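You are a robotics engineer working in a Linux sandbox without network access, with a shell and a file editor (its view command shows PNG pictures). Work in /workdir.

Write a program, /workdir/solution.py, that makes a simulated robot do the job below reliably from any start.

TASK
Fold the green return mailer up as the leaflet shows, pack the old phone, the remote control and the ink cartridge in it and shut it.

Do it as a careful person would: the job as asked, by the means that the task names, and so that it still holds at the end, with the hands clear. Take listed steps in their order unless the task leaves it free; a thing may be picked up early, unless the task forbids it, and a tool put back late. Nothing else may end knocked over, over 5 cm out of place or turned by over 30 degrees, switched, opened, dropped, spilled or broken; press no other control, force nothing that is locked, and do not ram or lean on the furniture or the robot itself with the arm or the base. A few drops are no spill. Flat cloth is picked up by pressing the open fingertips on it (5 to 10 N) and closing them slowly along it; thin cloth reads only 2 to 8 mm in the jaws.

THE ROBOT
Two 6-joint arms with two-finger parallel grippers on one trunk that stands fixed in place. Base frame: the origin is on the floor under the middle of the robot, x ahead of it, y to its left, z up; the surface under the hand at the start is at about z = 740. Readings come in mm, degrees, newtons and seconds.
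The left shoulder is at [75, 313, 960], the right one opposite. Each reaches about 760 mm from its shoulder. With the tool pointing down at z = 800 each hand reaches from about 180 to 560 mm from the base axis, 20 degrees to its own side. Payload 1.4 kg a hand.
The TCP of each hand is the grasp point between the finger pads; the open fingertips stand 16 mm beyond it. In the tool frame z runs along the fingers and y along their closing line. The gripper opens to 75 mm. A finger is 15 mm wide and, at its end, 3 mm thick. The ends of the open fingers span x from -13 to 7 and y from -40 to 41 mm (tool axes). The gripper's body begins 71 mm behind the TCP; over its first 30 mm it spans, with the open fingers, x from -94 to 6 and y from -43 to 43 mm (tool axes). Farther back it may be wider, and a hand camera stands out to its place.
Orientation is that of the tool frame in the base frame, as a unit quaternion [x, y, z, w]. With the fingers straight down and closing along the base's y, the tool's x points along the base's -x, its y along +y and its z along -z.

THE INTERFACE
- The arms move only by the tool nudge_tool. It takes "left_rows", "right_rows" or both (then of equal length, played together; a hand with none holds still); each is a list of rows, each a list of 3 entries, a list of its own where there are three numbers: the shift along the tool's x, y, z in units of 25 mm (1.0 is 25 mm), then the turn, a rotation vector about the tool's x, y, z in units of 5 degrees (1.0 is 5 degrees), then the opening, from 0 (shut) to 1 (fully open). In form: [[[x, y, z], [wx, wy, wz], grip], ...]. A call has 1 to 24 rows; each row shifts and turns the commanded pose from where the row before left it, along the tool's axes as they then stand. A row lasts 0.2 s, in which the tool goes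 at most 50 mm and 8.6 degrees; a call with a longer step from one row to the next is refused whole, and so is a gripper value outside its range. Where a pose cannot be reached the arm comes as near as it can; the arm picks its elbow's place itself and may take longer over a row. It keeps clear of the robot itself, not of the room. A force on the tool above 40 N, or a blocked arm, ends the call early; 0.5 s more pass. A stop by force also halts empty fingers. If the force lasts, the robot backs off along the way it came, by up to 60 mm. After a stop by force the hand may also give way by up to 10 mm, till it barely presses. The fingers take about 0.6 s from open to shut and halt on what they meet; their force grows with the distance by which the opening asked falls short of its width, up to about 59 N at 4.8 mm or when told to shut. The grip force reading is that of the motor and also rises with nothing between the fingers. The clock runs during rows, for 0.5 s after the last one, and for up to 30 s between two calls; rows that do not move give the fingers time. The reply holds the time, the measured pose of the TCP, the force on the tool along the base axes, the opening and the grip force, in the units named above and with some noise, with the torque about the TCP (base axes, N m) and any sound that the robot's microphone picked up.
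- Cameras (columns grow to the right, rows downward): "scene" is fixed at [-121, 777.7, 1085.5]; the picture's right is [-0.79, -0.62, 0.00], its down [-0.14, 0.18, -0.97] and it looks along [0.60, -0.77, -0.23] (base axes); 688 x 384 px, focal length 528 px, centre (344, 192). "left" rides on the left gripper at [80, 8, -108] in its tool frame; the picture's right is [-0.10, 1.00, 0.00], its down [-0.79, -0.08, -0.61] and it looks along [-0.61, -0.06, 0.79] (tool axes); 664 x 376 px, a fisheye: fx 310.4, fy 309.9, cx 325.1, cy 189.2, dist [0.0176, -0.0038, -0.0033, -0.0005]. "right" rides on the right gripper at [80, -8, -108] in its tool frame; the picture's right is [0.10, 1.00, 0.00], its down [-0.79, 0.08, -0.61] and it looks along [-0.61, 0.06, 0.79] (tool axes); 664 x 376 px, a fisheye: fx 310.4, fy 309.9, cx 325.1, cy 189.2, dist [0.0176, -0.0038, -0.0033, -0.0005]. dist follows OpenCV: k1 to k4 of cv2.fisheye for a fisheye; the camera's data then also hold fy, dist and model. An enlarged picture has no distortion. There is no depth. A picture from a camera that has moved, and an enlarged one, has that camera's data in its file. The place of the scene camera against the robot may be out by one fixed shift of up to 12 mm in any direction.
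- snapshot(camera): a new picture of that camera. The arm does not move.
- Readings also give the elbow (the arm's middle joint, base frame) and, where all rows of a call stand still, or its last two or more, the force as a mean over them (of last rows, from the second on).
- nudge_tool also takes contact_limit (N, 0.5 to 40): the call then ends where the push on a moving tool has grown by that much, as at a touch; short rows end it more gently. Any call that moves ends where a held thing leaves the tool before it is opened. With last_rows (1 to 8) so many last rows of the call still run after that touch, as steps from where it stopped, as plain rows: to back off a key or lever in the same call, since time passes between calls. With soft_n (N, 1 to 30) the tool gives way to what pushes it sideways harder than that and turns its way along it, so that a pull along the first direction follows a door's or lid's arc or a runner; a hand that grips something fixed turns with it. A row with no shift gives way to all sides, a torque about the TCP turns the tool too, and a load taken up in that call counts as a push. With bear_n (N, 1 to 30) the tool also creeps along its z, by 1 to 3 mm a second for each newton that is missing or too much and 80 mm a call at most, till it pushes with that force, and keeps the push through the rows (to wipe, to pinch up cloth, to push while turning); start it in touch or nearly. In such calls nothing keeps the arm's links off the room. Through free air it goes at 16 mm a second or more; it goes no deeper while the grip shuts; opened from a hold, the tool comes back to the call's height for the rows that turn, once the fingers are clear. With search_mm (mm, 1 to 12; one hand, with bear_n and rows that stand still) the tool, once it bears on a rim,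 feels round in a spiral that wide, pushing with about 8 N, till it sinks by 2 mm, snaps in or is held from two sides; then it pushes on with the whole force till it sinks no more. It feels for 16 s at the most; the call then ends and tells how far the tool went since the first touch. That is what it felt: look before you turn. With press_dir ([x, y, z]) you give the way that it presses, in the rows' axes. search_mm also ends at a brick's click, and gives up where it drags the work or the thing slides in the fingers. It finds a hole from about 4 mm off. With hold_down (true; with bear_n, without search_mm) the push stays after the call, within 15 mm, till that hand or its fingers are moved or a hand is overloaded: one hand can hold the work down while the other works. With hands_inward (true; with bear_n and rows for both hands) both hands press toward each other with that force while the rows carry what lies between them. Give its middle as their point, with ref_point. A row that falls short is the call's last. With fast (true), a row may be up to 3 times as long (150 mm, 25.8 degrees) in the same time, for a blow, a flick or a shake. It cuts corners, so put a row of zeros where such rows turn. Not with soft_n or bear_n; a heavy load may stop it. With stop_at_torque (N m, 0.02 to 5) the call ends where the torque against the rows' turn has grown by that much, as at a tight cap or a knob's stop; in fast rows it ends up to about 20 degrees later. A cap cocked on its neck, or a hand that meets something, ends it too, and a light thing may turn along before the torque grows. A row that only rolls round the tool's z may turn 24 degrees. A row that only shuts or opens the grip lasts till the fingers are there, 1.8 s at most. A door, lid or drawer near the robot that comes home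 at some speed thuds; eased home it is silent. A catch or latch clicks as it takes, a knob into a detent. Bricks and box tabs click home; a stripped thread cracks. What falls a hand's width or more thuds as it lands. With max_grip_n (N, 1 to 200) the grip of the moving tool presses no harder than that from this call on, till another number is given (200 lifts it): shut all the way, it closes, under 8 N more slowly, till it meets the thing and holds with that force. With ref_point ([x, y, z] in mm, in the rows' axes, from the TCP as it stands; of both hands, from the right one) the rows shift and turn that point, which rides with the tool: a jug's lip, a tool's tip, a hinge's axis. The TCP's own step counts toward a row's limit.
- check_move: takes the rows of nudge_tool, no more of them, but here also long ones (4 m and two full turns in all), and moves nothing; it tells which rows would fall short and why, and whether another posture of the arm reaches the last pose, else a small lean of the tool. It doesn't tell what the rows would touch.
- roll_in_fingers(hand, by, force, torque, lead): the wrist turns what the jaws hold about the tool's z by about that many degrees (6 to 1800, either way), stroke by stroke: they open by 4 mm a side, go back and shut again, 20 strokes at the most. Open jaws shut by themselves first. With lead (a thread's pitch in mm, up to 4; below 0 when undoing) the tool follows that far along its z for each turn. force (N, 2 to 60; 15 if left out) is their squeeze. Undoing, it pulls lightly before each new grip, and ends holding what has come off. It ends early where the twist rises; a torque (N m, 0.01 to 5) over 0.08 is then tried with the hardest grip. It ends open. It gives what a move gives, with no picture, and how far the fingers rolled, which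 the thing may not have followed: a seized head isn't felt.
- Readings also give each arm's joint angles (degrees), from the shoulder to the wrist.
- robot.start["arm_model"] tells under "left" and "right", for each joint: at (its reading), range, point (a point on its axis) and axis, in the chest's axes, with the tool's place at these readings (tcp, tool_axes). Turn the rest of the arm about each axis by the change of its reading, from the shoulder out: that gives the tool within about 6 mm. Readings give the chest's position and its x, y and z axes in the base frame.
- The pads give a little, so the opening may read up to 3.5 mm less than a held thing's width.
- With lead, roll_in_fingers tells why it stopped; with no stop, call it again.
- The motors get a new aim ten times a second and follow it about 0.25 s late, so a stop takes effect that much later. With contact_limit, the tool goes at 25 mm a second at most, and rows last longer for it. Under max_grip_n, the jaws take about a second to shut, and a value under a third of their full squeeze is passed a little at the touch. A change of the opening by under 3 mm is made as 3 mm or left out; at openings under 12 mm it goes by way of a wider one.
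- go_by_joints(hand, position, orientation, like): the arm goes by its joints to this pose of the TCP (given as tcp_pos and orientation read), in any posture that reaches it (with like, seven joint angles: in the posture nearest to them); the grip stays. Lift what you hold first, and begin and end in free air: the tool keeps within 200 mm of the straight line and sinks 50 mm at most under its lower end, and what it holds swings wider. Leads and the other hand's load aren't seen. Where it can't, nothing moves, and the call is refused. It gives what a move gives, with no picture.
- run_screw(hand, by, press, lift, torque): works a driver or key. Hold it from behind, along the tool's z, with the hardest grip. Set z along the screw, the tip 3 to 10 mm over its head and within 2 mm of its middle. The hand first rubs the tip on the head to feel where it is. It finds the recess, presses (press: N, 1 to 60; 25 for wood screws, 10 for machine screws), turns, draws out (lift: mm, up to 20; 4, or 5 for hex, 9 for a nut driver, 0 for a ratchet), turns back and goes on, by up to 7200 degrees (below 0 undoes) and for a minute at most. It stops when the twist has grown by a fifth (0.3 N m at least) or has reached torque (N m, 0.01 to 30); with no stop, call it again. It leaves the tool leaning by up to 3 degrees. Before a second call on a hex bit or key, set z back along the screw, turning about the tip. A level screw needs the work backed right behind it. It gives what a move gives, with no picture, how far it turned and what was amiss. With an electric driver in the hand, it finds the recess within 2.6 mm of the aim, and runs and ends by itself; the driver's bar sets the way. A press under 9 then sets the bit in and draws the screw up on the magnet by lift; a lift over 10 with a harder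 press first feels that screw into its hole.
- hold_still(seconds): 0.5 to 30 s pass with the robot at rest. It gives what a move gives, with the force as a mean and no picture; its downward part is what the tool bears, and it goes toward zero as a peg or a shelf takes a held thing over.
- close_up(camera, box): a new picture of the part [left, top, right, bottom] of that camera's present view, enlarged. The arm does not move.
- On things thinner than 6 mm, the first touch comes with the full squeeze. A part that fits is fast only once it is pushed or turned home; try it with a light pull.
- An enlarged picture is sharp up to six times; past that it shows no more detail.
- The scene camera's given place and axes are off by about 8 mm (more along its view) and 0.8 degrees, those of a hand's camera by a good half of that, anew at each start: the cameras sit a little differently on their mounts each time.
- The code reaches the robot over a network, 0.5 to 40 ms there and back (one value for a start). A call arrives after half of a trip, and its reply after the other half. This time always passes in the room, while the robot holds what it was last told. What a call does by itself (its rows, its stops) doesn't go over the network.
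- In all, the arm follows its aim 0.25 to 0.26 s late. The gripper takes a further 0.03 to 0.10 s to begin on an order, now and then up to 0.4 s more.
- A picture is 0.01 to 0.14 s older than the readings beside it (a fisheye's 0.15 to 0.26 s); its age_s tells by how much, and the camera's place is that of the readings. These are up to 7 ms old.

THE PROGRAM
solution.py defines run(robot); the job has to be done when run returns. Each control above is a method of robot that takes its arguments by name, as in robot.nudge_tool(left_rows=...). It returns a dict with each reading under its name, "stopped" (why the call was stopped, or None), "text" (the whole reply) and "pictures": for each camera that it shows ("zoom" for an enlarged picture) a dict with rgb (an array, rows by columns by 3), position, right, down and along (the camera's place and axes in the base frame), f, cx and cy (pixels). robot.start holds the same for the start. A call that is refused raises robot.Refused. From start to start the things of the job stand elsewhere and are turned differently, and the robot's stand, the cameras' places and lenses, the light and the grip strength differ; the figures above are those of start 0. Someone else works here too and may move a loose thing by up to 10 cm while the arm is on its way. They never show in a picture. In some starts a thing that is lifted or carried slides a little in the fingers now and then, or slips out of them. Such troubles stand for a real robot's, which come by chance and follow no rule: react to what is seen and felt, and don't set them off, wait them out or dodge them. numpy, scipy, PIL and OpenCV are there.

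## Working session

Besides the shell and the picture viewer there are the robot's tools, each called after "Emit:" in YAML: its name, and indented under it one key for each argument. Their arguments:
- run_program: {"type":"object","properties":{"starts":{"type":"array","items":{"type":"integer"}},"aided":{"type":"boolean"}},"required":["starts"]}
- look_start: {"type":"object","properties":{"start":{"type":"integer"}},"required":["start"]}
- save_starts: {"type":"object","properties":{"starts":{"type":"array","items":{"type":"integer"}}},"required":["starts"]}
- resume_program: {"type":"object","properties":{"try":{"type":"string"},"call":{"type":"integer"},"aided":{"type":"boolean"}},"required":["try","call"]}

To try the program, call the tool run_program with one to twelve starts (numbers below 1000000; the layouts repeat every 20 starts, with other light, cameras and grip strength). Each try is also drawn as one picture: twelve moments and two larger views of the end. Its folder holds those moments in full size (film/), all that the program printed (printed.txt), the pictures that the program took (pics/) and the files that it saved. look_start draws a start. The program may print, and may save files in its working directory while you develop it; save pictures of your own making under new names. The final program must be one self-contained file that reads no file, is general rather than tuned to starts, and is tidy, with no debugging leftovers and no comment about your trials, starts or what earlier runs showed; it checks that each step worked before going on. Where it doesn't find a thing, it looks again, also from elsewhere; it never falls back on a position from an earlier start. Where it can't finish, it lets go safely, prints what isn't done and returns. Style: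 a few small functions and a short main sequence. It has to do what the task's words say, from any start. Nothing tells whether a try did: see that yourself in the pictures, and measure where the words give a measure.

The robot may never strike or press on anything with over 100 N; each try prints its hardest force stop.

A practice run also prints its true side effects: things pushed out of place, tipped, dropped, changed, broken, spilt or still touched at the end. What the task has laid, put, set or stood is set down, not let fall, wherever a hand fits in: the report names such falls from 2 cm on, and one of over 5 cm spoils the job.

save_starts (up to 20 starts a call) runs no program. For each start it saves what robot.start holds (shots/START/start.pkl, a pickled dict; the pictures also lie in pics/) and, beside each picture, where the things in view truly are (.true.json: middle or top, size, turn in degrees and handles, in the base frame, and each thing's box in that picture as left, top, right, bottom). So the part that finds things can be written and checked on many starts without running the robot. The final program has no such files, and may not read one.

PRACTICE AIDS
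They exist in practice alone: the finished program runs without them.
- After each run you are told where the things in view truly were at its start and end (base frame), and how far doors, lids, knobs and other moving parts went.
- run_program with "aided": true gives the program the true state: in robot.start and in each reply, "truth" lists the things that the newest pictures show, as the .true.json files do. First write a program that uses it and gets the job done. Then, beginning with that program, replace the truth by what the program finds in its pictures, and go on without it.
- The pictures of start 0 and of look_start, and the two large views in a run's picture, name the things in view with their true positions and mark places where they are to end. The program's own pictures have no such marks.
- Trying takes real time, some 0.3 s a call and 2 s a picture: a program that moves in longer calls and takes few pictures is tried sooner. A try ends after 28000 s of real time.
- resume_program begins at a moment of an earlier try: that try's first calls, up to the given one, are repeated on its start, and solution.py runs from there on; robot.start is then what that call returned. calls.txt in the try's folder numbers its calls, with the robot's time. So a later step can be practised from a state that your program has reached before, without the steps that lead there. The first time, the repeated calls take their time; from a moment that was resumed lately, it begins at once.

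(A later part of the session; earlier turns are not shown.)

```bash
cd /workdir && cat table.py fold.py tray.py
```

```text
from moves import *
# ---------------------------------------------------- the table and the blank

HIGH_VIEWS = [((300, 220, 950), 0, 0, 0), ((350, 200, 940), 25, 180, 0), ((330, 70, 930), 15, 150, -20)]
LOW_VIEWS = [((290, 130, 900), 0, 0, 0), ((250, 120, 810), 25, 90, -20), ((400, 100, 820), 20, 0, -80),
             ((330, 20, 830), 25, 150, -30), ((380, 130, 800), 15, -90, 30), ((260, 50, 850), 10, 180, -100),
             ((400, 130, 860), 30, 60, -60)]
CELL = 4
CELLS = np.dstack(np.meshgrid(np.arange(100, 900, CELL), np.arange(-600, 600, CELL), indexing="ij"))


def tour(rig, name, views):
    """Pictures of one hand from its lookout and from the given poses."""
    s, pictures = SIDE[name], [rig.look(name)]
    for (x, y, z), lean, toward, yaw in views:
        try:
            rig.move(speed=40, **{name: tool((x, s * y, z), lean, s * toward, s * yaw)})
        except Failed:
            continue
        rig.hold(1)
        pictures.append(rig.look(name))
    park(rig, name)
    return pictures


def survey(rig, views):
    """Calibrate both arms on pictures of the flat blank, and so find it; gives the pictures."""
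    for _ in range(3):
        park(rig, *HANDS)
        tours = {name: tour(rig, name, views) for name in HANDS}
        pictures, good = tours["left"] + tours["right"], []
        for picture in pictures:
            box = fit_mailer([picture], rig.box, {}, anywhere=True)[0]
            picture["blank"], picture["spread"], picture["edges"] = fit_blank(picture, picture["into"] @ box)
            if picture["edges"] > 80:
                good.append(picture)
                rig.box = box
        if len(good) > 0.7 * len(pictures):
            tips = {name: (tours[name][0], finger_tips(tours[name], rig[name])) for name in HANDS}
            for name in HANDS:
                rig[name].clear = cv2.erode(np.float32(never_dark(tours[name]) > 0.7), np.ones((9, 9)))
            rig.box, misses = calibrate(rig, good, tips, rig.box)
            if np.mean(np.abs(misses) > 5) < 0.03:
                for name, (picture, *_) in tours.items():
                    if picture["edges"] > 80:
                        rig[name].trim = picture["blank"] @ inv(rig.box) @ rig.camera(picture)
                return [dict(p, into=inv(rig.camera(p)), clear=rig[p["hand"]].clear) for p in pictures]
    raise Failed("the flat mailer was not found")


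def from_above(pictures, height):
    """The mean colours that the pictures show on the cells of a level plane, and which cells are seen at all."""
    sums, counts = 0, 0
    for picture in pictures:
        points = apply(picture["into"], np.dstack([CELLS, np.full(CELLS.shape[:2], TABLE + height)]))
        pixels = project(picture, points)
        seen = (sample(picture["clear"], pixels) > 0.99) & (points[..., 2] > 0)
        sums, counts = sums + sample(colours(picture), pixels) * seen[..., None], counts + seen
    return sums / np.maximum(counts, 1)[..., None], counts > 0


def footprint(box, margin):
    """The cells that the flat blank covers, with a margin."""
    corners = (apply(box, np.c_[OUTLINE, 0 * OUTLINE[:, 0]])[:, :2] - CELLS[0, 0]) / CELL
    outside = cv2.fillPoly(np.ones(CELLS.shape[:2], np.uint8), [np.round(corners[:, ::-1]).astype(np.int32)], 0)
    return cv2.distanceTransform(outside, cv2.DIST_L2, 3) * CELL <= margin


def plan(rig, pictures):
    """Note the table's left edge, and choose free places for the blank in good reach: a straight one and a turned one."""
    top, seen = from_above(pictures, 0)
    wood = np.where(seen & ~footprint(rig.box, 8), top[..., 1], 1)
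    x, y = CELLS[:, 0, 0], CELLS[0, :, 1]
    taken = (wood < 0.4) & (x > 285)[:, None]
    table = np.percentile(wood[(x > 280) & (x < 700)], 60, axis=0)
    rig.edge = y[np.cumsum((table - 0.85) * (y > 150)).argmax()]

    def cost(place):
        box = planar(*place)
        room = footprint(box, 8)
        for spot in apply(box, [(u, s * v, 0) for u, v in ((0, 262), (85, 158)) for s in (1, -1)]):
            room |= np.linalg.norm(CELLS - spot[:2], axis=2) < 22
        a, b, _ = place
        return (taken & room).sum() + ((a - 348 + 0.1 * abs(b)) / 5) ** 2 + (b / 20) ** 2 + 3 * max(0, 340 - a)

    straight = min(itertools.product(range(328, 357, 4), range(-88, 41, 8), [0]), key=cost)
    turned = min(itertools.product(range(324, 337, 4), range(-24, 25, 8), (-24, 24)), key=cost)
    return planar(*straight), planar(*turned)


def drag(rig, goal):
    """Draw the flat blank to the goal by two fingertips on its side walls."""
    def tips(box):
        return {name: standing(apply(box, (25, s * 150, CARD)), yaw=-s * 70) for name, s in SIDE.items()}

    press(rig, 5, **tips(rig.box))
    end = {name: goal @ inv(rig.box) @ rig[name].pose for name in HANDS}
    way = {name: unit(end[name][:3, 3] - rig[name].pose[:3, 3]) for name in HANDS}
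    rig.move(speed=8, pushes={name: -5 * Z + 2 * way[name] for name in HANDS},
             **{name: frame(p=3 * way[name]) @ end[name] for name in HANDS})
    rig.settle(*HANDS, within=2.5, tries=4)
    for name in HANDS:
        rig[name].relax()
    rig.hold(2)
    lift(rig, 60, *HANDS)
    rig.box = goal


def stands_at(rig, goal, within):
    off = gap(rig.box, goal)
    return np.linalg.norm(off[:2]) < within and abs(off[5]) < within / 3


def place_blank(rig, goal):
    """Draw the blank to the goal, or near it if something stops it short."""
    within = iter((9, 9, 14, 20, 20))
    attempt(rig, "bringing the blank into place", lambda: stands_at(rig, goal, next(within)), drag, goal)


def lay_out(rig):
    """Find the blank, bring it to a good place and calibrate the arms on it there.

    If it has to stay near the trunk, it is turned for a start, which gives more room at the front wall.
    """
    rig.move(speed=40, **{name: frame(p=min(0, 280 - rig[name].goal[0, 3]) * X) @ rig[name].goal for name in HANDS})
    straight, turned = plan(rig, survey(rig, HIGH_VIEWS))
    place_blank(rig, straight)
    rig.place = planar(*rig.box[:2, 3], 0)
    if rig.box[0, 3] < 334:
        place_blank(rig, turned)
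    survey(rig, LOW_VIEWS)
from table import *
# ---------------------------------------------------------- creasing flaps


class Flap:
    """A flap of the blank and the hand that works it from its free edge; H lies in the crease, x outward."""

    def __init__(self, rig, name, part, crease, length, yaw, lean=10, tilt=0):
        self.rig, self.name, self.arm, self.part = rig, name, rig[name], part
        self.crease, self.length, self.yaw, self.lean, self.tilt = planar(*crease, 0), length, yaw, lean, tilt

    @property
    def H(self):
        return self.rig.box @ self.crease

    def tip(self, x, z, lean, y):
        """The hand with the fingertip that lies y toward the crease from its middle at (x, z)."""
        corner = (6, np.sign(self.yaw) * y, TIP)
        return self.H @ tool((x, 0, z), lean, 0, self.yaw, corner) @ hinge(corner, Y, -self.tilt)

    def pad(self, radius, angle, up=0):
        """The open hand with its outer pad, `up` above the tip, on a point of the flap."""
        x, _, z = rot(Y, -angle) @ X * radius - up * rot(Y, self.lean) @ Z
        return self.tip(x, z, self.lean, -37.5)

    def go(self, speed, way, push=(0, 0, 0), angle=0):
        self.rig.move(speed=speed, pushes={self.name: self.H[:3, :3] @ rot(Y, -angle) @ push}, **{self.name: way})

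    def prise(self, top, squeeze):
        """Lift the flat flap: one fingertip bears on the card by the crease while the other pad takes the edge."""
        rig, arm, name = self.rig, self.arm, self.name
        opening = min(75, self.length + 4)
        foot = self.length + 6 - opening

        def bear(angles, force, share):
            arm.pusher = np.array([6, np.sign(self.yaw) * share * arm.width / 2, TIP])
            self.go(8, [self.tip(foot, CARD - 0.5, 2.8 - a, arm.width / 2) for a in angles], -force * Z)

        above = self.tip(foot, CARD, 2.8, opening / 2)
        approach(rig, opening / 75, **{name: raised(above, 70)})
        self.go(12, raised(above, 6))
        rig.settle(name)
        bear([0, 0, 0], 4, 0)
        bear([0, 0, 0], 15, 0)
        rig.squeeze(name, 20, (opening - 12) / 75)
        foot += 4
        bear([0, 0, 0], 15, 0.7)
        rig.squeeze(name, squeeze, (opening - 28) / 75)
        bear([2, 4, 6], 15, 1)
        bear(np.linspace(10, top, 6), 15, 1)
        check(arm.width > opening - 24, "the flap did not come up")
        self.go(4, raised(arm.goal, 3))
        rig.hold(3, **{name: 1})
        arm.pusher = TIP * Z
        self.go(20, raised(self.pad(self.length + 6, 0), 40))

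    def start(self, top, squeeze):
        """Prise the flap up unless it stands open already."""
        if self.rig.angle.get(self.part, 0) < 20:
            self.prise(top, squeeze)
            self.rig.angle[self.part] = 12
        else:
            approach(self.rig, 1, **{self.name: raised(self.pad(self.length + 6, 0), 80)})

    def carry(self, start, top=70):
        """Put the outer pad behind the edge of the flap, which stands at `start` degrees, and carry it up."""
        up = min(self.length * np.sin(np.radians(start)) - 1, 27)
        self.go(12, frame(p=self.H[:3, 0] * 8) @ self.pad(self.length, start, up))
        self.go(4, self.pad(self.length, start, up), (-4, 0, 0))
        self.go(8, [self.pad(self.length, a, up) for a in np.linspace(min(start + 10, top), top, 5)], (-1.5, 0, 3), top)

    def angle(self):
        """How far the outer fingertip has pushed the flap over, when that is beyond upright."""
        x, _, z = apply(inv(self.H) @ self.arm.pose, (6, -np.sign(self.yaw) * self.arm.width / 2, TIP))
        return np.degrees(np.arctan2(z - CARD / 2, x) + CARD / 2 / np.hypot(x, z)) % 360

    def overfold(self, top, seconds, force, rest):
        """Push the flap far past upright and keep it there, so that it springs back to upright."""
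        self.carry(np.clip(self.rig.angle[self.part], 12, 70))
        aim, radius = top - 6, self.length - 12
        self.go(8, [self.pad(radius, angle) for angle in np.linspace(90, aim, 4)], force * Z, aim)
        for _ in range(5):
            self.rig.hold(1)
            short = top - self.angle()
            if short < 2:
                break
            aim += min(short, 10)
            self.go(8, self.pad(radius, aim), force * Z, aim)
        self.rig.robot.hold_still(seconds=seconds)
        self.rig.angle[self.part] = rest
        lift(self.rig, self.length + 10, self.name)


def pin(rig, name, u, v, lean, force, z=CARD):
    """Hold the mailer down with a hand that leans to its own side; v counts toward that side."""
    s = SIDE[name]
    press(rig, force, **{name: rig.box @ standing((u, s * v, z), lean, s * 90, 0)})


def near_hand(rig):
    return HANDS[int(rig.box[1, 3] < 0)]


def front_wall(rig):
    """Fold the front wall up with the hand that has more room at the trunk."""
    v = -28 if abs(heading(rig.box)) > 10 else 45
    flaps = [Flap(rig, name, "front", (-56.5, s * v, 180), 73.2, s * 90, lean=4) for name, s in SIDE.items()]
    flap = max(flaps, key=lambda flap: flap.arm.fk(flap.arm.solve(flap.pad(80, 0), flap.arm.aim)[0])[0, 3])
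    flap.start(34, 13)
    pin(rig, other(flap.name), 30, 90 - v, 35, 19)
    flap.overfold(140, 25, 3.5, 83)
    lift(rig, 60, other(flap.name))


def back_ear(rig, name):
    s = SIDE[name]
    flap = Flap(rig, name, name + " back ear", (82, s * 95, s * 90), 52, -s * 90,
                tilt=np.interp(-s * rig.box[1, 3], (30, 90), (15, 28)))
    flap.start(34, 8)
    pin(rig, other(name), 5, 50, 25, 17)
    flap.overfold(152, 3, 1.5, 89)
    lift(rig, 60, other(name))


def front_ear(rig, name):
    """Pinch an ear of the standing front wall and turn it far inward with the wrist."""
    s, part = SIDE[name], name + " front ear"
    wall = rig.box @ hinge((-56.5, 0, CARD / 2), Y, rig.angle["front"] - 90)
    crease = np.array([apply(inv(rig.box) @ wall, (-56.5, 0, 42))[0] + 2, s * 95, 42])

    def at(angle, turn=0):
        return rig.box @ hinge(crease, Z, -s * angle) @ tool(crease + s * 32 * Y, yaw=s * (90 - turn))

    pin(rig, other(name), 0, 135, 20, 15)
    approach(rig, 0.55, **{name: raised(at(0, 20), 50)})
    rig.move(speed=12, **{name: at(0, 20)})
    rig.move(speed=4, grips={name: 0.1}, **{name: at(20)})
    rig.squeeze(name, 200)
    rig.move(speed=12, **{name: [at(angle) for angle in np.linspace(20, 150, 14)]})
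    check(rig[name].width > 1.2, "the ear is not in the fingers")
    rig.robot.hold_still(seconds=12)
    rig.move(speed=12, **{name: [at(angle) for angle in np.linspace(150, 88, 7)]})
    rig.hold(2, **{name: 0.3})
    rig.angle[part] = 88
    lift(rig, 60, *HANDS)


def curl(rig, name):
    """Bend both creases of a side so far that its inner wall can be rolled over later."""
    s = SIDE[name]
    flap = Flap(rig, name, name + " inner", (0, s * 174.7, s * 90), 74.7, -s * 90)
    flap.start(38, 9)
    pin(rig, other(name), 0, 0, 20, 17)
    flap.carry(10, 65)
    flap.go(16, [flap.pad(flap.length, 45, 13), flap.pad(flap.length + 12, 25, 13)])
    flap.carry(22, 70)

    def on_inner_wall(outer, inner):
        x, _, z = rot(Y, -outer) @ X * 76.5 + rot(Y, -outer - inner) @ X * 50
        return flap.tip(x - 76.5, z, 15, -37.5)

    way = [on_inner_wall(*angles) for angles in ((5, 75), (15, 80), (30, 85), (45, 95))]
    for pose in way:
        flap.go(8, pose, (-2, 0, 0))
    flap.go(16, [way[2], frame(p=rig.box[:3, 1] * s * 30) @ way[2]])
    rig.angle.update({name + " outer": 26, name + " inner": 32})
    lift(rig, 60, *HANDS)


def crease_flaps(rig):
    def beyond(part, angle):
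        return lambda: rig.angle.get(part, 0) > angle

    attempt(rig, "folding the front wall", beyond("front", 72), front_wall, worked=["front"])
    if abs(heading(rig.box)) > 10:
        place_blank(rig, rig.place)
    for ear, step in (("back ear", back_ear), ("front ear", front_ear)):
        for name in HANDS:
            part = name + " " + ear
            attempt(rig, "folding the " + part, beyond(part, 68), step, name, worked=[part] * (step is back_ear))
    for name in HANDS:
        attempt(rig, "curling the %s side" % name, beyond(name + " outer", 12), curl, name,
                worked=[name + " outer", name + " inner"])
from fold import *
# --------------------------------------------------------- building the tray

WORK_X = 365


def raise_back_wall(rig, name, start, end):
    """Take the back wall, which stands at `start` degrees, by the ear on the hand's side and turn it up."""
    s, arm, helper = SIDE[name], rig[name], rig[other(name)]
    grasp = tool((88 + start / 5, s * 95.5, 22), end - 47, 0, 0)

    def turned(angle):
        return rig.box @ hinge((56.5, 0, CARD / 2), Y, -angle) @ grasp

    pinch(rig, name, turned(start), 0.4)
    arm.pusher = apply(inv(grasp), (56.5, s * 95, 0))
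    if start:
        slide = planar(WORK_X + 5, rig.box[1, 3], 0) @ inv(rig.box)
        rig.move(speed=6, **{hand.name: slide @ hand.goal for hand in (arm, helper) if hand.width < 10})
        rig.box = slide @ rig.box
        if helper.width < 10:
            let_go(rig, helper.name)
    rig.move(speed=8, pushes={name: -3 * Z}, **{name: turned(start + 3)})
    rig.move(speed=8, pushes={name: -5 * Z}, **{name: [turned(a) for a in np.linspace(start + 8, end, 6)]})
    rig.hold(1)
    check(arm.width > 1.2, "the back wall's ear slipped away")
    rig.box, rig.angle["back"] = frame(p=gap(arm.goal, arm.pose)[:3] * (1, 1, 0)) @ rig.box, end - 3


def side_wall(rig, name, u, tilt):
    s = SIDE[name]
    return Flap(rig, name, name + " outer", (u, s * 98.2, s * 90), 73.2, -s * 90, tilt=tilt)


def roll(rig, name):
    """With the open fingers astride a curled side, raise its outer wall and roll its inner wall into the tray."""
    flap = side_wall(rig, name, -13, 25)
    outer = rig.angle[name + " outer"]
    slope = min(outer + rig.angle.get(name + " top", 0) + rig.angle[name + " inner"], 160)

    def on_inner_wall(first, second, lean, off=0):
        first = max(first, outer)
        x, _, z = rot(Y, -first) @ X * 76.5 + rot(Y, -max(first + second, slope)) @ X * 42
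        return flap.tip(x + off, z, lean, 31)

    behind = on_inner_wall(0, 0, 48, 40)
    rig.move(speed=30, grips={name: 62 / 75}, **{name: [raised(behind, 70), behind]})
    for angles in ((0, 0, 48), (outer + 8, 58, 48), (58, 66, 46), (72, 70, 42), (85, 74, 37)):
        flap.go(8, on_inner_wall(*angles), (-1.5, 0, 0))
    flap.go(8, flap.tip(-50, 80, 30, 31), (-1.5, 0, 0))
    rig.angle.update({name + " outer": 50, name + " top": 36, name + " inner": 74})
    for z, lean, width in ((48, 12, 55), (42, 0, 48), (30, 0, 38), (18, 0, 28)):
        rig.move(speed=5, grips={name: width / 75}, pushes={name: flap.H[:3, :3] @ (-1, 0, -2)},
                 **{name: flap.tip(1.4, z, lean, -width / 2)})
    rig.move(speed=5, **{name: flap.tip(1.4, 20, 0, -7)})
    rig.hold(4, **{name: 12 / 75})


def latch(rig, name):
    """Bear on the wall's top with the palm, squeeze the tabs along the floor into their slots, ease the grip and press them home."""
    flap, arm = side_wall(rig, name, 10, 35), rig[name]

    def bear(*forces, z=8):
        for force in forces:
            if force < 17 or np.linalg.norm(arm.force) < 30:
                flap.go(3, [flap.tip(1.4, z, 0, -5)] * 3, force * np.array([-0.1, -0.1 * SIDE[name], -1]))
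                rig.hold(2)

    arm.pusher, rig.heard = np.array([6, 0, -66]), []
    for load in (14, 12, 16, 14):
        bear(0, z=16)
        rig.hold(2, **{name: 14 / 75})
        bear(6, load)
        for squeeze in (200, 2):
            rig.squeeze(name, squeeze)
        check(6 < arm.width < 14, "the fingers do not hold the side's two walls")
        bear(16, 19, 22)
        rig.hold(20, **{name: 14 / 75})
        if "click" in str(rig.heard):
            break
    rig.robot.hold_still(seconds=6)
    bear(0, z=16)
    check("click" in str(rig.heard), "the tabs did not click")
    let_go(rig, name)


def roll_and_latch(rig, name):
    """Roll a side and latch it, unless it is seen to stand by itself."""
    track(rig, [name], [name + " outer", name + " inner"])
    if rig.angle[name + " outer"] < 82:
        roll(rig, name)
        latch(rig, name)
    rig.angle.update({name + " outer": 90, name + " top": 87, name + " inner": 93, "front": 88, "back": 89})
    rig.latched.add(name)


def build_side(rig, name):
    """Roll one side over the ears while the other hand holds the back wall up, or the finished side."""
    holder = other(name)
    if holder in rig.latched:
        pinch(rig, holder, side_wall(rig, holder, 5, 35).tip(1.4, 26, 0, -5), 0.45, 15)
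        if rig.box[0, 3] < WORK_X - 5:
            rig.box = planar(WORK_X + 5, rig.box[1, 3], 0)
            rig.move(speed=6, **{holder: side_wall(rig, holder, 5, 35).tip(1.4, 26, 0, -5)})
        rig.bear(**{holder: -5 * Z})
    else:
        if rig.angle.get("back", 0) < 30:
            raise_back_wall(rig, name, 0, 47)
        raise_back_wall(rig, holder, rig.angle["back"], 90)
    attempt(rig, "rolling the %s side" % name, lambda: name in rig.latched, roll_and_latch, name, hands=[name],
            worked=[name + " outer", name + " inner"])
    let_go(rig, holder)


def build_tray(rig):
    first = near_hand(rig)
    for name in (first, other(first)):
        attempt(rig, "building the %s side" % name, lambda: name in rig.latched, build_side, name, worked=["back", name + " outer"])


def slide_tray(rig, goal):
    """Pinch the front wall and slide the tray over the table."""
    name = near_hand(rig)
    grasp = tool((-57, SIDE[name] * 45, 50), yaw=-SIDE[name] * 90)
    pinch(rig, name, rig.box @ grasp, 0.4, 30)
    rig.move(speed=8, **{name: goal @ grasp})
    rig.settle(name, within=2, tries=3)
    rig.box = goal
    let_go(rig, name, 60)


def place_tray(rig, x, y):
    goal = planar(x, y, 0)
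    attempt(rig, "sliding the tray", lambda: stands_at(rig, goal, 12), slide_tray, goal)
```

```bash
cd /workdir && cat card.py dev.py exp_full.py last.sh L.sh ck.sh b.sh f.sh
```

```text
from eye import *
# ------------------------------------------------------ tracking the mailer

SIDE_PANELS = {
    "outer": ("base", 98.2, [(-57.5, 98.2), (-57.5, 171.4), (57.5, 171.4), (57.5, 98.2)]),
    "top": ("outer", 171.4, [(-54, 171.4), (-53.2, 178), (53.2, 178), (54, 171.4)]),
    "inner": ("top", 178, [(-53.2, 178), (-50.6, 249.3), (50.6, 249.3), (53.2, 178)]),
    "front ear": ("front", 95, [(-127.4, 95), (-125.4, 122.8), (-111.4, 147), (-62, 147), (-60.1, 95)]),
    "back ear": ("back", 95, [(127.4, 95), (125.4, 122.8), (111.4, 147), (62, 147), (60.1, 95)]),
    "wing": ("lid", 87, [(132.5, 87), (137.5, 105), (152.7, 127.4), (179, 150.7), (209.5, 150.7), (233.2, 87)])}
MIDDLE_PANELS = {
    "base": (None, 0, [(-56.5, 98.2), (56.5, 98.2)]),
    "front": ("base", -56.5, [(-119, 0), (-124.5, 9.5), (-129.7, 11), (-129.7, 95.3), (-56.5, 95.3)]),
    "back": ("base", 56.5, [(56.5, 95.3), (129.6, 95.3)]),
    "lid": ("back", 129.6, [(129.6, 87.4), (239, 87.4)]),
    "tuck": ("lid", 239, [(239, 82.4), (285.5, 82.4), (299.8, 76.4), (305.7, 62.4)])}


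def ring(corners, z=0.0):
    """Points along a polygon, so close together that a fisheye does not bend what lies between them."""
    corners = np.c_[corners, np.full(len(corners), z)]
    return np.vstack([np.linspace(a, b, 1 + int(np.linalg.norm(b - a) / 25), endpoint=False)
                      for a, b in zip(corners, np.roll(corners, -1, 0, ))])


def all_panels():
    """Each panel's parent, a point on its crease, the crease's direction and its outline in the flat blank."""
    panels = {part: (parent, np.array([u, 0, CARD / 2]), -Y if u >= 0 else Y, ring(mirrored(half)))
              for part, (parent, u, half) in MIDDLE_PANELS.items()}
    for name, s in SIDE.items():
        for part, (parent, v, corners) in SIDE_PANELS.items():
            panels[name + " " + part] = (parent if parent in MIDDLE_PANELS else name + " " + parent,
                                         np.array([0, s * v, CARD / 2]), s * X, ring(np.array(corners) * (1, s)))
    return panels


PANELS = all_panels()
STOPS = {"outer": 91, "back": 92, "lid": 93}


def folded(box, angles):
    """The pose of each panel; a back wall's angle below 0 means that it lies flat and the base has rocked up."""
    back = angles.get("back", 0)
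    poses, angles = {None: box @ hinge((56.5, 0, 0), Y, max(-back, 0))}, dict(angles, back=abs(back))
    for part, (parent, point, axis, _) in PANELS.items():
        poses[part] = poses[parent] @ hinge(point, axis, angles[part]) if angles.get(part) else poses[parent]
    return poses


def silhouette(picture, polygons):
    """The pixels that polygons in the base frame cover."""
    pixels = project(picture, apply(picture["into"], np.vstack(polygons)))
    pixels = np.round(np.clip(pixels, -2000, 2000) * 16).astype(np.int32)
    mask = np.zeros(picture["rgb"].shape[:2], np.uint8)
    for part in np.split(pixels, np.cumsum([len(p) for p in polygons])[:-1]):
        cv2.fillPoly(mask, [part], 1, shift=4)
    return mask


def mailer_mask(picture, poses):
    """The pixels of the faces that the panels turn to the camera."""
    eye = inv(picture["into"])[:3, 3]
    return silhouette(picture, [apply(poses[part], outline + CARD * Z * ((eye - poses[part][:3, 3]) @ poses[part][:3, 2] > 0))
                                for part, (_, _, _, outline) in PANELS.items()])


def total(weights, mask):
    return cv2.mean(weights, mask)[0] * cv2.countNonZero(mask)


def climb(score, x, strides):
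    """Better the score by steps along each number and along the way gone so far, with ever shorter strides."""
    x, best = np.array(x, float), score(x)
    for stride in strides:
        for _ in range(8):
            start = x
            for step in [*np.diag(stride * np.ones(len(x))), None]:
                for way in (x - start,) if step is None else (step, -step):
                    while (value := score(x + way)) > best:
                        x, best = x + way, value
            if x is start:
                break
    return x


def fit_mailer(pictures, box, angles, worked=(), anywhere=False):
    """The pose and the angles at which the mailer best covers what is green, and how well it does so."""
    parts = list(angles)
    first = np.array([box[0, 3], box[1, 3], heading(box)] + [angles[part] for part in parts])
    doubt = np.array([part in worked for part in parts], float)
    stops = np.array([STOPS.get(part.split()[-1], 125) for part in parts])
    weights = []
    for picture in pictures:
        green, wood, light = cv2.split(colours(picture))
        weights.append(green - (1 - green) * np.maximum(wood, 0.4 * (light > 0.55)).astype(np.float32))

    def masks(x):
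        poses = folded(planar(*x[:3]), dict(zip(parts, x[3:])))
        return [mailer_mask(picture, poses) for picture in pictures]

    def score(x):
        off = (x - first)[3:] ** 2
        cost = 0.5 * off / (1 + doubt * off / 300) + 100 * np.maximum(x[3:] - stops, 0)
        return sum(map(total, weights, masks(x))) - cost.sum()

    x = first
    if anywhere:
        shifts = np.arange(-160, 161, 40)
        x = max((x + np.r_[a, b, c, np.zeros(len(parts))] for a in shifts for b in shifts for c in (-25, 0, 25)), key=score)
        x = np.r_[climb(lambda y: score(np.r_[y, first[3:]]), x[:3], (16, 6)), first[3:]]
    free = np.eye(len(x))[[3 + parts.index(part) for part in worked]]
    for stride in (3, 1.5):
        tried = itertools.product(*[range(-48 * (part == "back"), 110, 6 * len(worked)) for part in worked])
        x = max([x] + [x + (angle - free @ x) @ free for angle in tried if worked], key=score)
        x = climb(score, x, (stride, stride / 3))
    good = sum(total(np.maximum(w, 0), mask) for w, mask in zip(weights, masks(x)))
    bad = sum(total(np.maximum(-w, 0), mask) for w, mask in zip(weights, masks(x)))
    return planar(*x[:3]), dict(zip(parts, x[3:])), good / (good + bad + 1000)
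import pickle, glob, os, time, traceback, sys
np.set_printoptions(precision=1, suppress=True, linewidth=220)
def log(*a):
    with open('log.txt','a') as f: print(*a,file=f)
def brief(*a):
    log('##',*a)
import builtins;print_=builtins.print
SHORT={'front wall':'F','back wall':'B','lid':'Lid','tuck flap':'Tuck'}
PART={'front':'F','back':'B','lid':'Lid','tuck':'Tuck'}
for _h in HANDS:
    for _t,_p,_k in(('front ear','front ear','fe'),('back ear','back ear','be'),('outer wall','outer','o'),('wall top','top','t'),('inner wall','inner','i'),('lid wing','wing','w')):
        SHORT[_h+' '+_t]=PART[_h+' '+_p]=_h[0]+_k
def I(v): return '['+' '.join('%d'%round(x) for x in v)+']'
def absorb(rig,reply):
    T=rig.__dict__.setdefault('truth',{})
    for x in reply.get('truth',[]):
        k=x['name'].replace('green return mailer ','')
        if k in SHORT: T[SHORT[k]]=x['now']
        elif k=='green return mailer': T['box']=(*x['centre'],x['yaw']+90,x['tilt'])
        elif k in('old phone','remote control','ink cartridge'): T[k.split()[-1][:4]]=(*x['centre'],x['yaw']+90,x.get('tilt',0))
def changes(rig):
    old=rig.__dict__.setdefault('old',{});ch=[]
    for k,a in rig.__dict__.get('truth',{}).items():
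        if np.abs(np.array(a)-np.array(old.get(k,0))).max()>1.5: ch.append('%s=%s'%(k,I(a) if np.ndim(a) else '%.0f'%a));old[k]=a
    return ' '.join(ch)
def who():
    f=sys._getframe(2);n=[]
    while f:
        c=f.f_code.co_name
        if c not in('play','move','_logged','_track','<module>','run','trial','attempt','go','bear','<lambda>','_survey','send','hold') and f.f_globals is globals(): n.append(c)
        f=f.f_back
    return '<'.join(n[:2])
_send=Rig.send
def _logged(rig,rows,**o):
    try: return _send(rig,rows,**o)
    finally:
        if 'reply' not in rig.__dict__: return
        absorb(rig,rig.reply);s=''
        for h in rows:
            a=rig[h];d=inv(rig.box)[:3,:3]@gap(a.goal,a.pose)[:3]
            s+=' %s%s o%s w%.1f'%(h[0].upper(),I(apply(inv(rig.box)@a.pose,TIP*Z)),I(d),a.width)+(' f%s'%I(a.force) if np.abs(a.push).max()>7 else '')
        snd=[str(v) for k,v in rig.reply.items() if 'sound' in k or 'hear' in k]
        log('%.0f'%rig.reply['time_s'],who()+s,changes(rig),*snd)
        t=[l[:90] for l in rig.reply['text'].split('\n') if ('stopped' in l and 'held thing' not in l) or 'out of reach' in l]
        if t: brief('!',who(),t)
Rig.send=_logged
_reh=Rig.rehearse
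def _rehearsed(rig,orders):
    before={h:[p[0,3] for p,_ in o] for h,o in orders.items()};r=_reh(rig,orders)
    d=max(p[0,3]-x for h,o in orders.items() for (p,_),x in zip(o,before[h]))
    if d>0: log('%.0f'%rig.reply['time_s'] if 'reply' in rig.__dict__ else 0,'shy',d)
    return r
Rig.rehearse=_rehearsed
_look=Rig.look
def _looked(rig,name):
    snap=rig.robot.snapshot
    class R:
        def snapshot(s,**k):
            r=snap(**k);absorb(rig,r);return r
        def __getattr__(s,k): return getattr(rob,k)
    rob,rig.robot=rig.robot,R()
    try: p=_look(rig,name)
    finally: rig.robot=rob
    p['truth']=dict(rig.__dict__.get('truth',{}));rig.__dict__.setdefault('pics',[]).append(p);return p
Rig.look=_looked
def dump(rig,tag,**more):
    rig.n=rig.__dict__.get('n',0)+1
    pics=[{k:v for k,v in p.items() if k!='colours'} for p in rig.__dict__.pop('pics',[])]
    pickle.dump(dict(pics=pics,box=rig.box,angle=dict(rig.angle),off=rig.__dict__.get('off'),**more),open('d%02d_%s.pkl'%(rig.n,tag),'wb'))
def truebox(rig):
    b=rig.truth.get('box');return planar(b[0],b[1],b[3]) if b else rig.box
def mark(rig,name):
    rig.hold()
    d={k:v for k,v in rig.__dict__.items() if k not in('robot','arms','pics')}
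    pickle.dump((d,{h:rig[h].__dict__ for h in HANDS}),open('ck_%s_%.1f.pkl'%(name,rig.reply['time_s']),'wb'))
def restore(robot):
    best=None
    for f in sorted(glob.glob('/workdir/runs/*/ck_*.pkl'),reverse=True):
        if abs(float(f.split('_')[-1][:-4])-robot.start['time_s'])<0.15 and os.path.getsize(f)>0:
            d,arms=pickle.load(open(f,'rb'))
            e=sum(np.abs(np.array(d['reply'][h+'_tcp_pos'])-robot.start[h+'_tcp_pos']).sum() for h in HANDS)
            if best is None or e<best[0]-0.3: best=(e,f,d,arms)
    e,f,d,arms=best;log('restored',f,e)
    rig=Rig.__new__(Rig);rig.__dict__.update(d);rig.robot=robot;rig.arms={}
    for h in HANDS:
        rig.arms[h]=Arm.__new__(Arm);rig[h].__dict__.update(arms[h]);rig[h].sent=rig[h].__dict__.get('sent',rig[h].command)
    return rig
_fit=fit_mailer
def fit_mailer(*a,**k):
    r=_fit(*a,**k);fit_mailer.q=r[2];return r
_track=track
def track(rig,hands=HANDS,worked=()):
    before=(rig.box,dict(rig.angle))
    try: _track(rig,hands,worked)
    finally:
        e=gap(rig.__dict__.get('off',np.eye(4))@truebox(rig),rig.box)
        T=rig.__dict__.get('truth',{})
        ang=' '.join('%s=%.0f/%.0f'%(PART[k],a,T.get(PART[k],np.nan)) for k,a in rig.angle.items() if k in worked or abs(a-T.get(PART[k],a))>4)
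        brief('%.0f'%rig.reply['time_s'],who(),I([*rig.box[:2,3],heading(rig.box)]),'e%.1f,%.1f,%.1f q%.2f'%(*e[[0,1,5]],fit_mailer.q),ang)
        dump(rig,'track',before=before,worked=list(worked))
    if len(hands)==2: mark(rig,'t%d'%rig.n)
_cal=calibrate
def calibrate(*a):
    r=_cal(*a);calibrate.m=r[1];calibrate.n=len(a[1]);return r
_survey=survey
def survey(rig,views):
    try: r=_survey(rig,views)
    except Exception: dump(rig,'survey');raise
    rig.off=rig.box@inv(truebox(rig));m=calibrate.m
    brief('survey n%d'%calibrate.n,I([*rig.box[:2,3],heading(rig.box)]),'off',gap(truebox(rig),rig.box)[[0,1,5]],'max %.1f rms %.2f'%(np.abs(m).max(),m[36:].std()),'tips',np.abs(m[-8:]).max().round(1))
    rig.pics=r;dump(rig,'survey',arms={h:rig[h].__dict__ for h in HANDS});mark(rig,'s%d'%rig.n);return r
_plan=plan
def plan(rig,p):
    g=_plan(rig,p);brief('plan',g[0][:2,3],g[1][:2,3],round(heading(g[1])),'edge',rig.edge);return g
_find=find;_like=likeness
def likeness(*a):
    r=_like(*a);likeness.all.append(r[0]);return r
def find(rig,pics,thing,near=None):
    likeness.all=[];p=_find(rig,pics,thing,near);T=rig.truth;k=thing.split()[-1][:4];o=''
    if p is not None and k in T: e=gap(rig.off@planar(*T[k][:2],T[k][3]),p);o='%s e%.0f,%.0f,%.0f'%(I(p[:2,3]),*e[[0,1,5]])
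    brief('things',len(pics),k,'%.2f'%max(likeness.all),o)
    if p is None: rig.pics=[{k:v for k,v in p.items() if k!='tones'} for p in pics];dump(rig,'things',edge=rig.edge)
    rig.pics=[];return p
def print(*a,**k):
    if 'file' in k: return print_(*a,**k)
    brief('SAY',str(a[0]).split('\n')[0][:160])
def scene(rig,p=(0,0,40),size=160):
    c=rig.scene
    P=apply(inv(camera_pose(c)),apply(rig.box,p));x,y=project(c,P);w=size/P[2]*c['f']
    rig.robot.close_up(camera='scene',box=[int(max(0,x-w*1.4)),int(max(0,y-w)),int(min(688,x+w*1.4)),int(min(384,y+w))])
def run(robot):
    try:
        if robot.start['time_s']>1: rig=restore(robot)
        else: rig=Rig(robot);rig.scene={k:v for k,v in robot.start['pictures']['scene'].items() if k!='rgb'};absorb(rig,robot.start)
        trial(rig);brief('END',rig.truth and {k:round(v) for k,v in rig.truth.items() if np.ndim(v)==0})
    except (Failed,robot.Refused) as e: brief('FAILED',str(e)[:200],[(f.name,f.lineno) for f in traceback.extract_tb(e.__traceback__)[2:5]])
    except Exception as e: brief(traceback.format_exc()[-700:])
def trial(rig):
    if not rig.angle: lay_out(rig)
    if len(rig.latched)<2:
        crease_flaps(rig);build_tray(rig)
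    if 'left wing' not in rig.angle: pack(rig)
    close(rig)
#!/bin/bash
# brief logs of the newest N tries
for d in $(ls -d /workdir/runs/* | tail -${1:-1}); do echo "== $(basename $d)"; grep '^##' $d/log.txt | cut -c4-${2:-170}; done
#!/bin/bash
awk -v a=$2 -v b=$3 '$1+0>=a && $1+0<=b && $1!="##"' /workdir/runs/$1*/log.txt | grep -v '^[0-9]* hold<\(settle\|mark\|tour\)' | grep "${5:-.}" | cut -c1-${4:-130}
#!/bin/bash
d=$(ls -d /workdir/runs/$1*)
for f in $(ls $d/ck_*.pkl | sort -t_ -k4 -n); do t=${f##*_}; t=${t%.pkl}; echo -n "$(basename $f .pkl | cut -c4-):$(grep " $t s nudge" $d/calls.txt | tail -1 | cut -d' ' -f1) "; done; echo
#!/bin/bash
cd /workdir && python3 build.py geo.py arm.py eye.py card.py moves.py table.py fold.py tray.py spot.py things.py lid.py dev.py exp.py && python3 -c "import ast;ast.parse(open('solution.py').read())"
#!/bin/bash
cd /workdir && python3 build.py geo.py arm.py eye.py card.py moves.py table.py fold.py tray.py spot.py things.py lid.py job.py && python3 -c "import ast;ast.parse(open('solution.py').read())"
```

```bash
cd /workdir && for s in 104 116 114; do echo == $s; grep '^##' runs/086_start$s/log.txt | tail -14 | cut -c4-260; done; grep -n "crease_wing" runs/086_start104/log.txt | tail -12 | cut -c1-200
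```

```text
== 104
913 place_tray<fetch [352 -66 0] e2.2,1.6,0.5 q0.94 
things 1 cart 0.96 [494 128] e1,-2,-0
things 1 cart 0.95 [315 183] e1,-2,-1
973 pack [351 -66 0] e1.2,1.1,0.5 q0.93 
things 2 cont 0.74 [662 116] e6,2,1
things 1 cont 0.86 [654 117] e-2,3,2
things 1 cont 0.88 [319 183] e1,2,-0
1045 pack [350 -68 0] e0.7,-0.9,0.5 q0.92 
1065 place_tray<close [362 -55 0] e-0.2,1.1,-0.5 q0.91 
1123 close [369 -56 0] e1.3,0.0,0.0 q0.91 lw=88/91
! crease_wing<close ['right hand out of reach, approached as far as the arm can: row 2 (row 2: the arm would mee']
SAY creasing the right wing: a move was cut short: ['row 2 (row 2: the arm would meet the other arm; short by 4.0 mm and 0.0 degrees)']
! let_go<back_off ['right hand out of reach, approached as far as the arm can: row 2 (row 2: the arm would mee']
FAILED it found no way there; nothing moved [('close', 1611), ('attempt', 790), ('back_off', 806)]
== 116
920 place_tray<fetch [347 -82 1] e0.6,1.0,0.8 q0.94 
things 1 cart 0.92 [474 112] e1,-3,1
things 1 cart 0.93 [310 165] e2,-5,-1
975 pack [347 -83 1] e1.6,0.0,0.8 q0.93 
things 2 cont 0.80 [584 91] e6,1,1
things 1 cont 0.79 [582 95] e4,5,2
things 1 cont 0.86 [313 161] e5,-1,-0
1046 pack [346 -83 1] e1.1,0.0,0.8 q0.92 
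1066 place_tray<close [364 -84 0] e1.1,-0.9,-0.2 q0.92 
1126 close [374 -84 0] e2.1,-1.5,0.8 q0.93 lw=88/92
! crease_wing<close ['right hand out of reach, approached as far as the arm can: row 3 (row 3: the arm would mee']
SAY creasing the right wing: a move was cut short: ['row 3 (row 3: the arm would meet the other arm; short by 4.0 mm and 0.0 degrees)']
! let_go<back_off ['right hand out of reach, approached as far as the arm can: row 3 (row 3: the arm would mee']
FAILED it found no way there; nothing moved [('close', 1611), ('attempt', 790), ('back_off', 806)]
== 114
1129 pack [346 -72 0] e1.0,0.1,-0.3 q0.93 
1148 place_tray<close [364 -60 0] e0.6,0.9,0.2 q0.92 
1206 close [374 -62 0] e2.1,-0.6,0.7 q0.92 lw=88/90
SAY creasing the right wing: a move was cut short: [('right', '2', 'row 2: the arm would meet the other arm; short by 4.0 mm and 0.0 degrees; no clear posture reach
1253 close [381 -62 0] e2.6,1.3,-0.3 q0.93 rw=66/77 lw=84/90
1307 close [382 -60 0] e2.6,-0.2,-0.3 q0.92 Lid=-2/-4 Tuck=62/64 rw=70/77 lw=82/90
1329 place_tray<close [368 -58 0] e2.6,2.4,0.7 q0.92 rw=70/77 lw=80/90
1379 close [350 -103 -3] e1.3,0.5,0.7 q0.94 Lid=7/7 Tuck=74/76 rw=72/76 lw=78/90 ri=93/86 rt=87/94
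1428 close [334 -160 10] e0.0,-0.9,0.2 q0.92 Lid=7/7 Tuck=86/89 lw=80/89 ri=93/85 rt=86/94
SAY shutting the lid: the left hand cannot reach [ 316. -184.  954.]
1481 close [318 -196 20] e0.3,-1.8,-0.8 q0.92 Lid=2/4 Tuck=86/89 lw=84/89 ri=93/85 rt=86/94
SAY shutting the lid: the left hand cannot reach [ 295. -231.  894.]
1535 close [312 -229 26] e0.2,-0.3,0.2 q0.91 Lid=2/4 Tuck=85/88 ri=93/85 rt=86/94
FAILED shutting the lid [('close', 1615), ('attempt', 792), ('check', 23)]
663:1140 crease_wing<close L[56 61 207] o[-2 1 -2] w2.0 R[46 -133 136] o[4 -2 0] w10.9 cart=[378 -70 767 266 0]
664:1141 crease_wing<close R[41 -133 137] o[6 -3 1] w10.9 box=[368 -59 741 -1 0] rw=15
665:1143 squeeze<crease_wing R[38 -130 136] o[3 0 0] w2.0 box=[376 -61 742 0 0] phon=[392 -73 751 -90 0] cont=[384 -70 783 269 0] cart=[381 -71 767 267 0] lt=89 rw=29
666:1147 crease_wing<close R[21 -60 139] o[3 1 3] w2.0 rw=124
667:1148 crease_wing<close R[21 -56 136] o[-3 -5 0] w17.2 rw=120
668:1149 reached<crease_wing L[59 61 207] o[2 1 -2] w2.0 R[21 -56 136] o[-3 -5 0] w17.2 
669:1150 crease_wing<close R[27 -52 136] o[-3 -7 0] w17.2 rw=128
670:1151 reached<crease_wing L[59 61 207] o[2 1 -2] w2.0 R[27 -52 136] o[-3 -7 0] w17.2 
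671:1152 crease_wing<close R[33 -46 136] o[-3 -6 -1] w17.2 rw=138
672:1152 reached<crease_wing L[59 60 207] o[2 0 -2] w2.0 R[34 -45 135] o[-2 -5 -1] w17.2 
673:1153 crease_wing<close R[40 -41 136] o[0 0 0] w17.2 rw=148
674:## ! crease_wing<close ['right hand out of reach, approached as far as the arm can: row 2 (row 2: the arm would mee']
```

```bash
cd /workdir && for s in 112 113; do echo == $s; grep '^##' runs/086_start$s/log.txt | tail -14 | cut -c4-260; done; cat viz.py; cat t11.py; cat dry.py
```

```text
== 112
55 place_blank<lay_out [324 -58 0] e1.3,-1.2,-0.1 q0.97 
77 place_blank<lay_out [329 -62 0] e-0.3,-2.2,0.4 q0.97 
101 place_blank<lay_out [332 -17 -20] e0.7,0.2,0.4 q0.98 
123 place_blank<lay_out [334 -15 -23] e0.2,0.2,-0.6 q0.97 
survey n14 [334 -14 -23] off [1.5 3.5 0.4] max 4.8 rms 1.29 tips 0.9
SAY folding the front wall: a move was cut short: [('right', '10, 11', 'row 10: the arm would meet the other arm; short by 11.0 mm and 0.0 degrees; another posture 
182 crease_flaps [335 -13 -23] e0.5,1.0,0.0 q0.98 F=0/0
SAY folding the front wall: a move was cut short: [('right', '10, 11', 'row 10: the arm would meet the other arm; short by 12.0 mm and 1.0 degrees; another posture 
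183 crease_flaps [335 -13 -23] e0.5,0.5,0.0 q0.98 F=0/0
SAY folding the front wall: a move was cut short: [('right', '10', 'row 10: the arm would meet the other arm; short by 11.0 mm and 0.0 degrees; another posture of t
184 crease_flaps [335 -13 -23] e0.5,0.5,0.0 q0.98 F=-0/0
SAY folding the front wall: a move was cut short: [('right', '10', 'row 10: the arm would meet the other arm; short by 11.0 mm and 0.0 degrees; another posture of t
185 crease_flaps [335 -13 -23] e0.5,0.5,0.0 q0.98 F=-0/0
FAILED folding the front wall [('crease_flaps', 1113), ('attempt', 792), ('check', 23)]
== 113
things 2 phon 0.82 [605 -290] e6,-1,0
things 2 cont 0.81 [626 176] e9,1,0
things 2 cart 0.34 
things 2 cart 0.82 [759 265] e10,6,-1
things 1 phon 0.87 [600 -292] e1,-3,0
things 1 phon 0.86 [320 -251] e4,0,-1
919 pack [372 -5 5] e0.7,0.4,1.3 q0.89 
things 2 cont 0.80 [625 176] e8,1,-1
things 2 cart 0.33 
things 2 cart 0.82 [761 265] e12,6,-2
things 1 cont 0.82 [619 178] e2,3,0
things 1 cont 0.75 [315 237] e4,1,-1
1003 pack [372 -5 5] e0.7,0.4,1.3 q0.75 
FAILED the mailer is not to be seen as it should be [('pack', 1486), ('track', 1714), ('track', 778)]
from table import *
import pickle,glob
def load(run,n): return pickle.load(open(glob.glob('runs/%s*/d%02d_*.pkl'%(run,n))[0],'rb'))
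def overlay(p,box,angles,col=(255,0,0)):
    im=p['rgb'].copy();m=mailer_mask(p,folded(box,angles))
    cv2.drawContours(im,cv2.findContours(m,cv2.RETR_LIST,cv2.CHAIN_APPROX_NONE)[0],-1,col,1);return im
PART={'front':'F','back':'B','lid':'Lid','tuck':'Tuck'}
for h in HANDS:
    for p_,k in(('front ear','fe'),('back ear','be'),('outer','o'),('top','t'),('inner','i'),('wing','w')): PART[h+' '+p_]=h[0]+k
def truth(d):
    T=d['pics'][-1]['truth'];b=T['box']
    return d['off']@planar(b[0],b[1],b[3]),{k:T.get(v,0) for k,v in PART.items()}
def save(ims,cols,scale=1,f='v/a.png'):
    ims=[cv2.resize(np.ascontiguousarray(i),None,fx=scale,fy=scale,interpolation=cv2.INTER_AREA) for i in ims]
    while len(ims)%cols: ims.append(ims[0]*0)
    cv2.imwrite(f,np.vstack([np.hstack(ims[i:i+cols]) for i in range(0,len(ims),cols)])[...,::-1])
from dry import *
import dry
_s=Dry.send
def send(s,rows,**o):
    _s(s,rows,**o)
    a=s['left']
    for T,_ in rows.get('left',[]):
        q=a.ik(T,a.aim)[0];_,P,A=a.chain(q)
        pts=np.vstack([apply(T,PARTS),*[np.vstack([np.linspace(P[2],P[3],6),P[4:]])+45*np.array(d) for d in ((0,1,0),(.7,.7,0),(1,0,0))]])
        m=pts[:,0]>395
        if m.any():
            k=pts[m][pts[m,1].argmax()]
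            if k[1]>s.far[1]: s.far=k
Dry.send=send;Dry.far=np.zeros(3)
def W(n): return lambda r:crease_wing(r,n)
def sh(n): return lambda r:(r.angle.update(back=90,lid=0,tuck=64),shut(r,n))
def ct(n): return lambda r:(r.angle.update(tuck=0),crease_tuck(r,n))
for nm,op in (('wingL',W('left')),('wingR',W('right')),('tuckL',ct('left')),('shutL',sh('left'))):
    c,r=test(op,366,-35);print(nm,c,r.far.round(),end=' ')
    tab('',op,xs=(355,366,380),ys=(-100,-85,-70,-25),why=True)
from lid import *
import lid,things,tray,fold,table,moves,pickle,glob
PARTS=np.array([(95,0,-115),(108,0,-115),(95,12,-104),(95,-12,-104),(-94,43,-60),(-94,-43,-60),(-94,43,-100),(-94,-43,-100),(6,43,-66),(6,-43,-66),(6,40,16),(6,-40,16)],float)
S=pickle.load(open('shots/5/start.pkl','rb'))
class Bot:
    Refused=KeyError
    def hold_still(self,seconds): pass
class Dry(Rig):
    def __init__(s,box,err=None):
        s.robot=Bot();s.arms={h:Arm(S,h) for h in HANDS};s.heard=['click'];s.box=box;s.minx=999;s.latched=set();s.edge=400
        s.angle={'front':82,'tuck':68,'lid':0}
        for h in HANDS:
            a=s[h];s.angle.update({h+' outer':28,h+' inner':35})
            if err is not None: a.set_errors(err[h])
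            a.q=a.solve(lookout(s,h),a.home)[0];a.relax()
    def send(s,rows,**o):
        for h,r in rows.items():
            a=s[h];a.q=a.aim;a.width=max(2,a.grip*75)
            for T,_ in r:
                p=apply(T,PARTS);m=(p[:,2]>795)&(p[:,2]<870)
                if m.any(): s.minx=min(s.minx,p[m,0].min())
        s.heard=['click']
    def anchor(s,h): s[h].relax()
    def settle(s,*a,**k): pass
for m in (lid,things,tray,fold,table,moves): m.check=lambda *a:None;m.track=lambda *a,**k:None
things.hover=lambda rig,name,thing,spot,grasp:(approach(rig,1,**{name:raised(grasp(spot),60)}),spot)[1]
def test(op,x,y,yaw=0,err=None):
    r=Dry(planar(x,y,yaw),err)
    try: op(r);park(r,*HANDS)
    except Failed as e:
        import traceback;r.why=str(e)+' '+str([(f.name,f.lineno) for f in traceback.extract_tb(e.__traceback__)[2:-2]]);return 'X',r
    return ('p' if r.minx<175 else '.'),r
def tab(name,op,xs=(325,340,355,370,385),ys=(-110,-75,-35,0,40),why=True):
    R=[[test(op,x,y) for x in xs] for y in ys]
    print(name.ljust(10),' | '.join(''.join(c for c,_ in row) for row in R),flush=True)
    if why:
        seen=set()
        for row in R:
            for c,r in row:
                if c=='X' and (k:=r.why.split('] ',1)[1]) not in seen: seen.add(k);print('     ',r.box[:2,3],r.why)
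```

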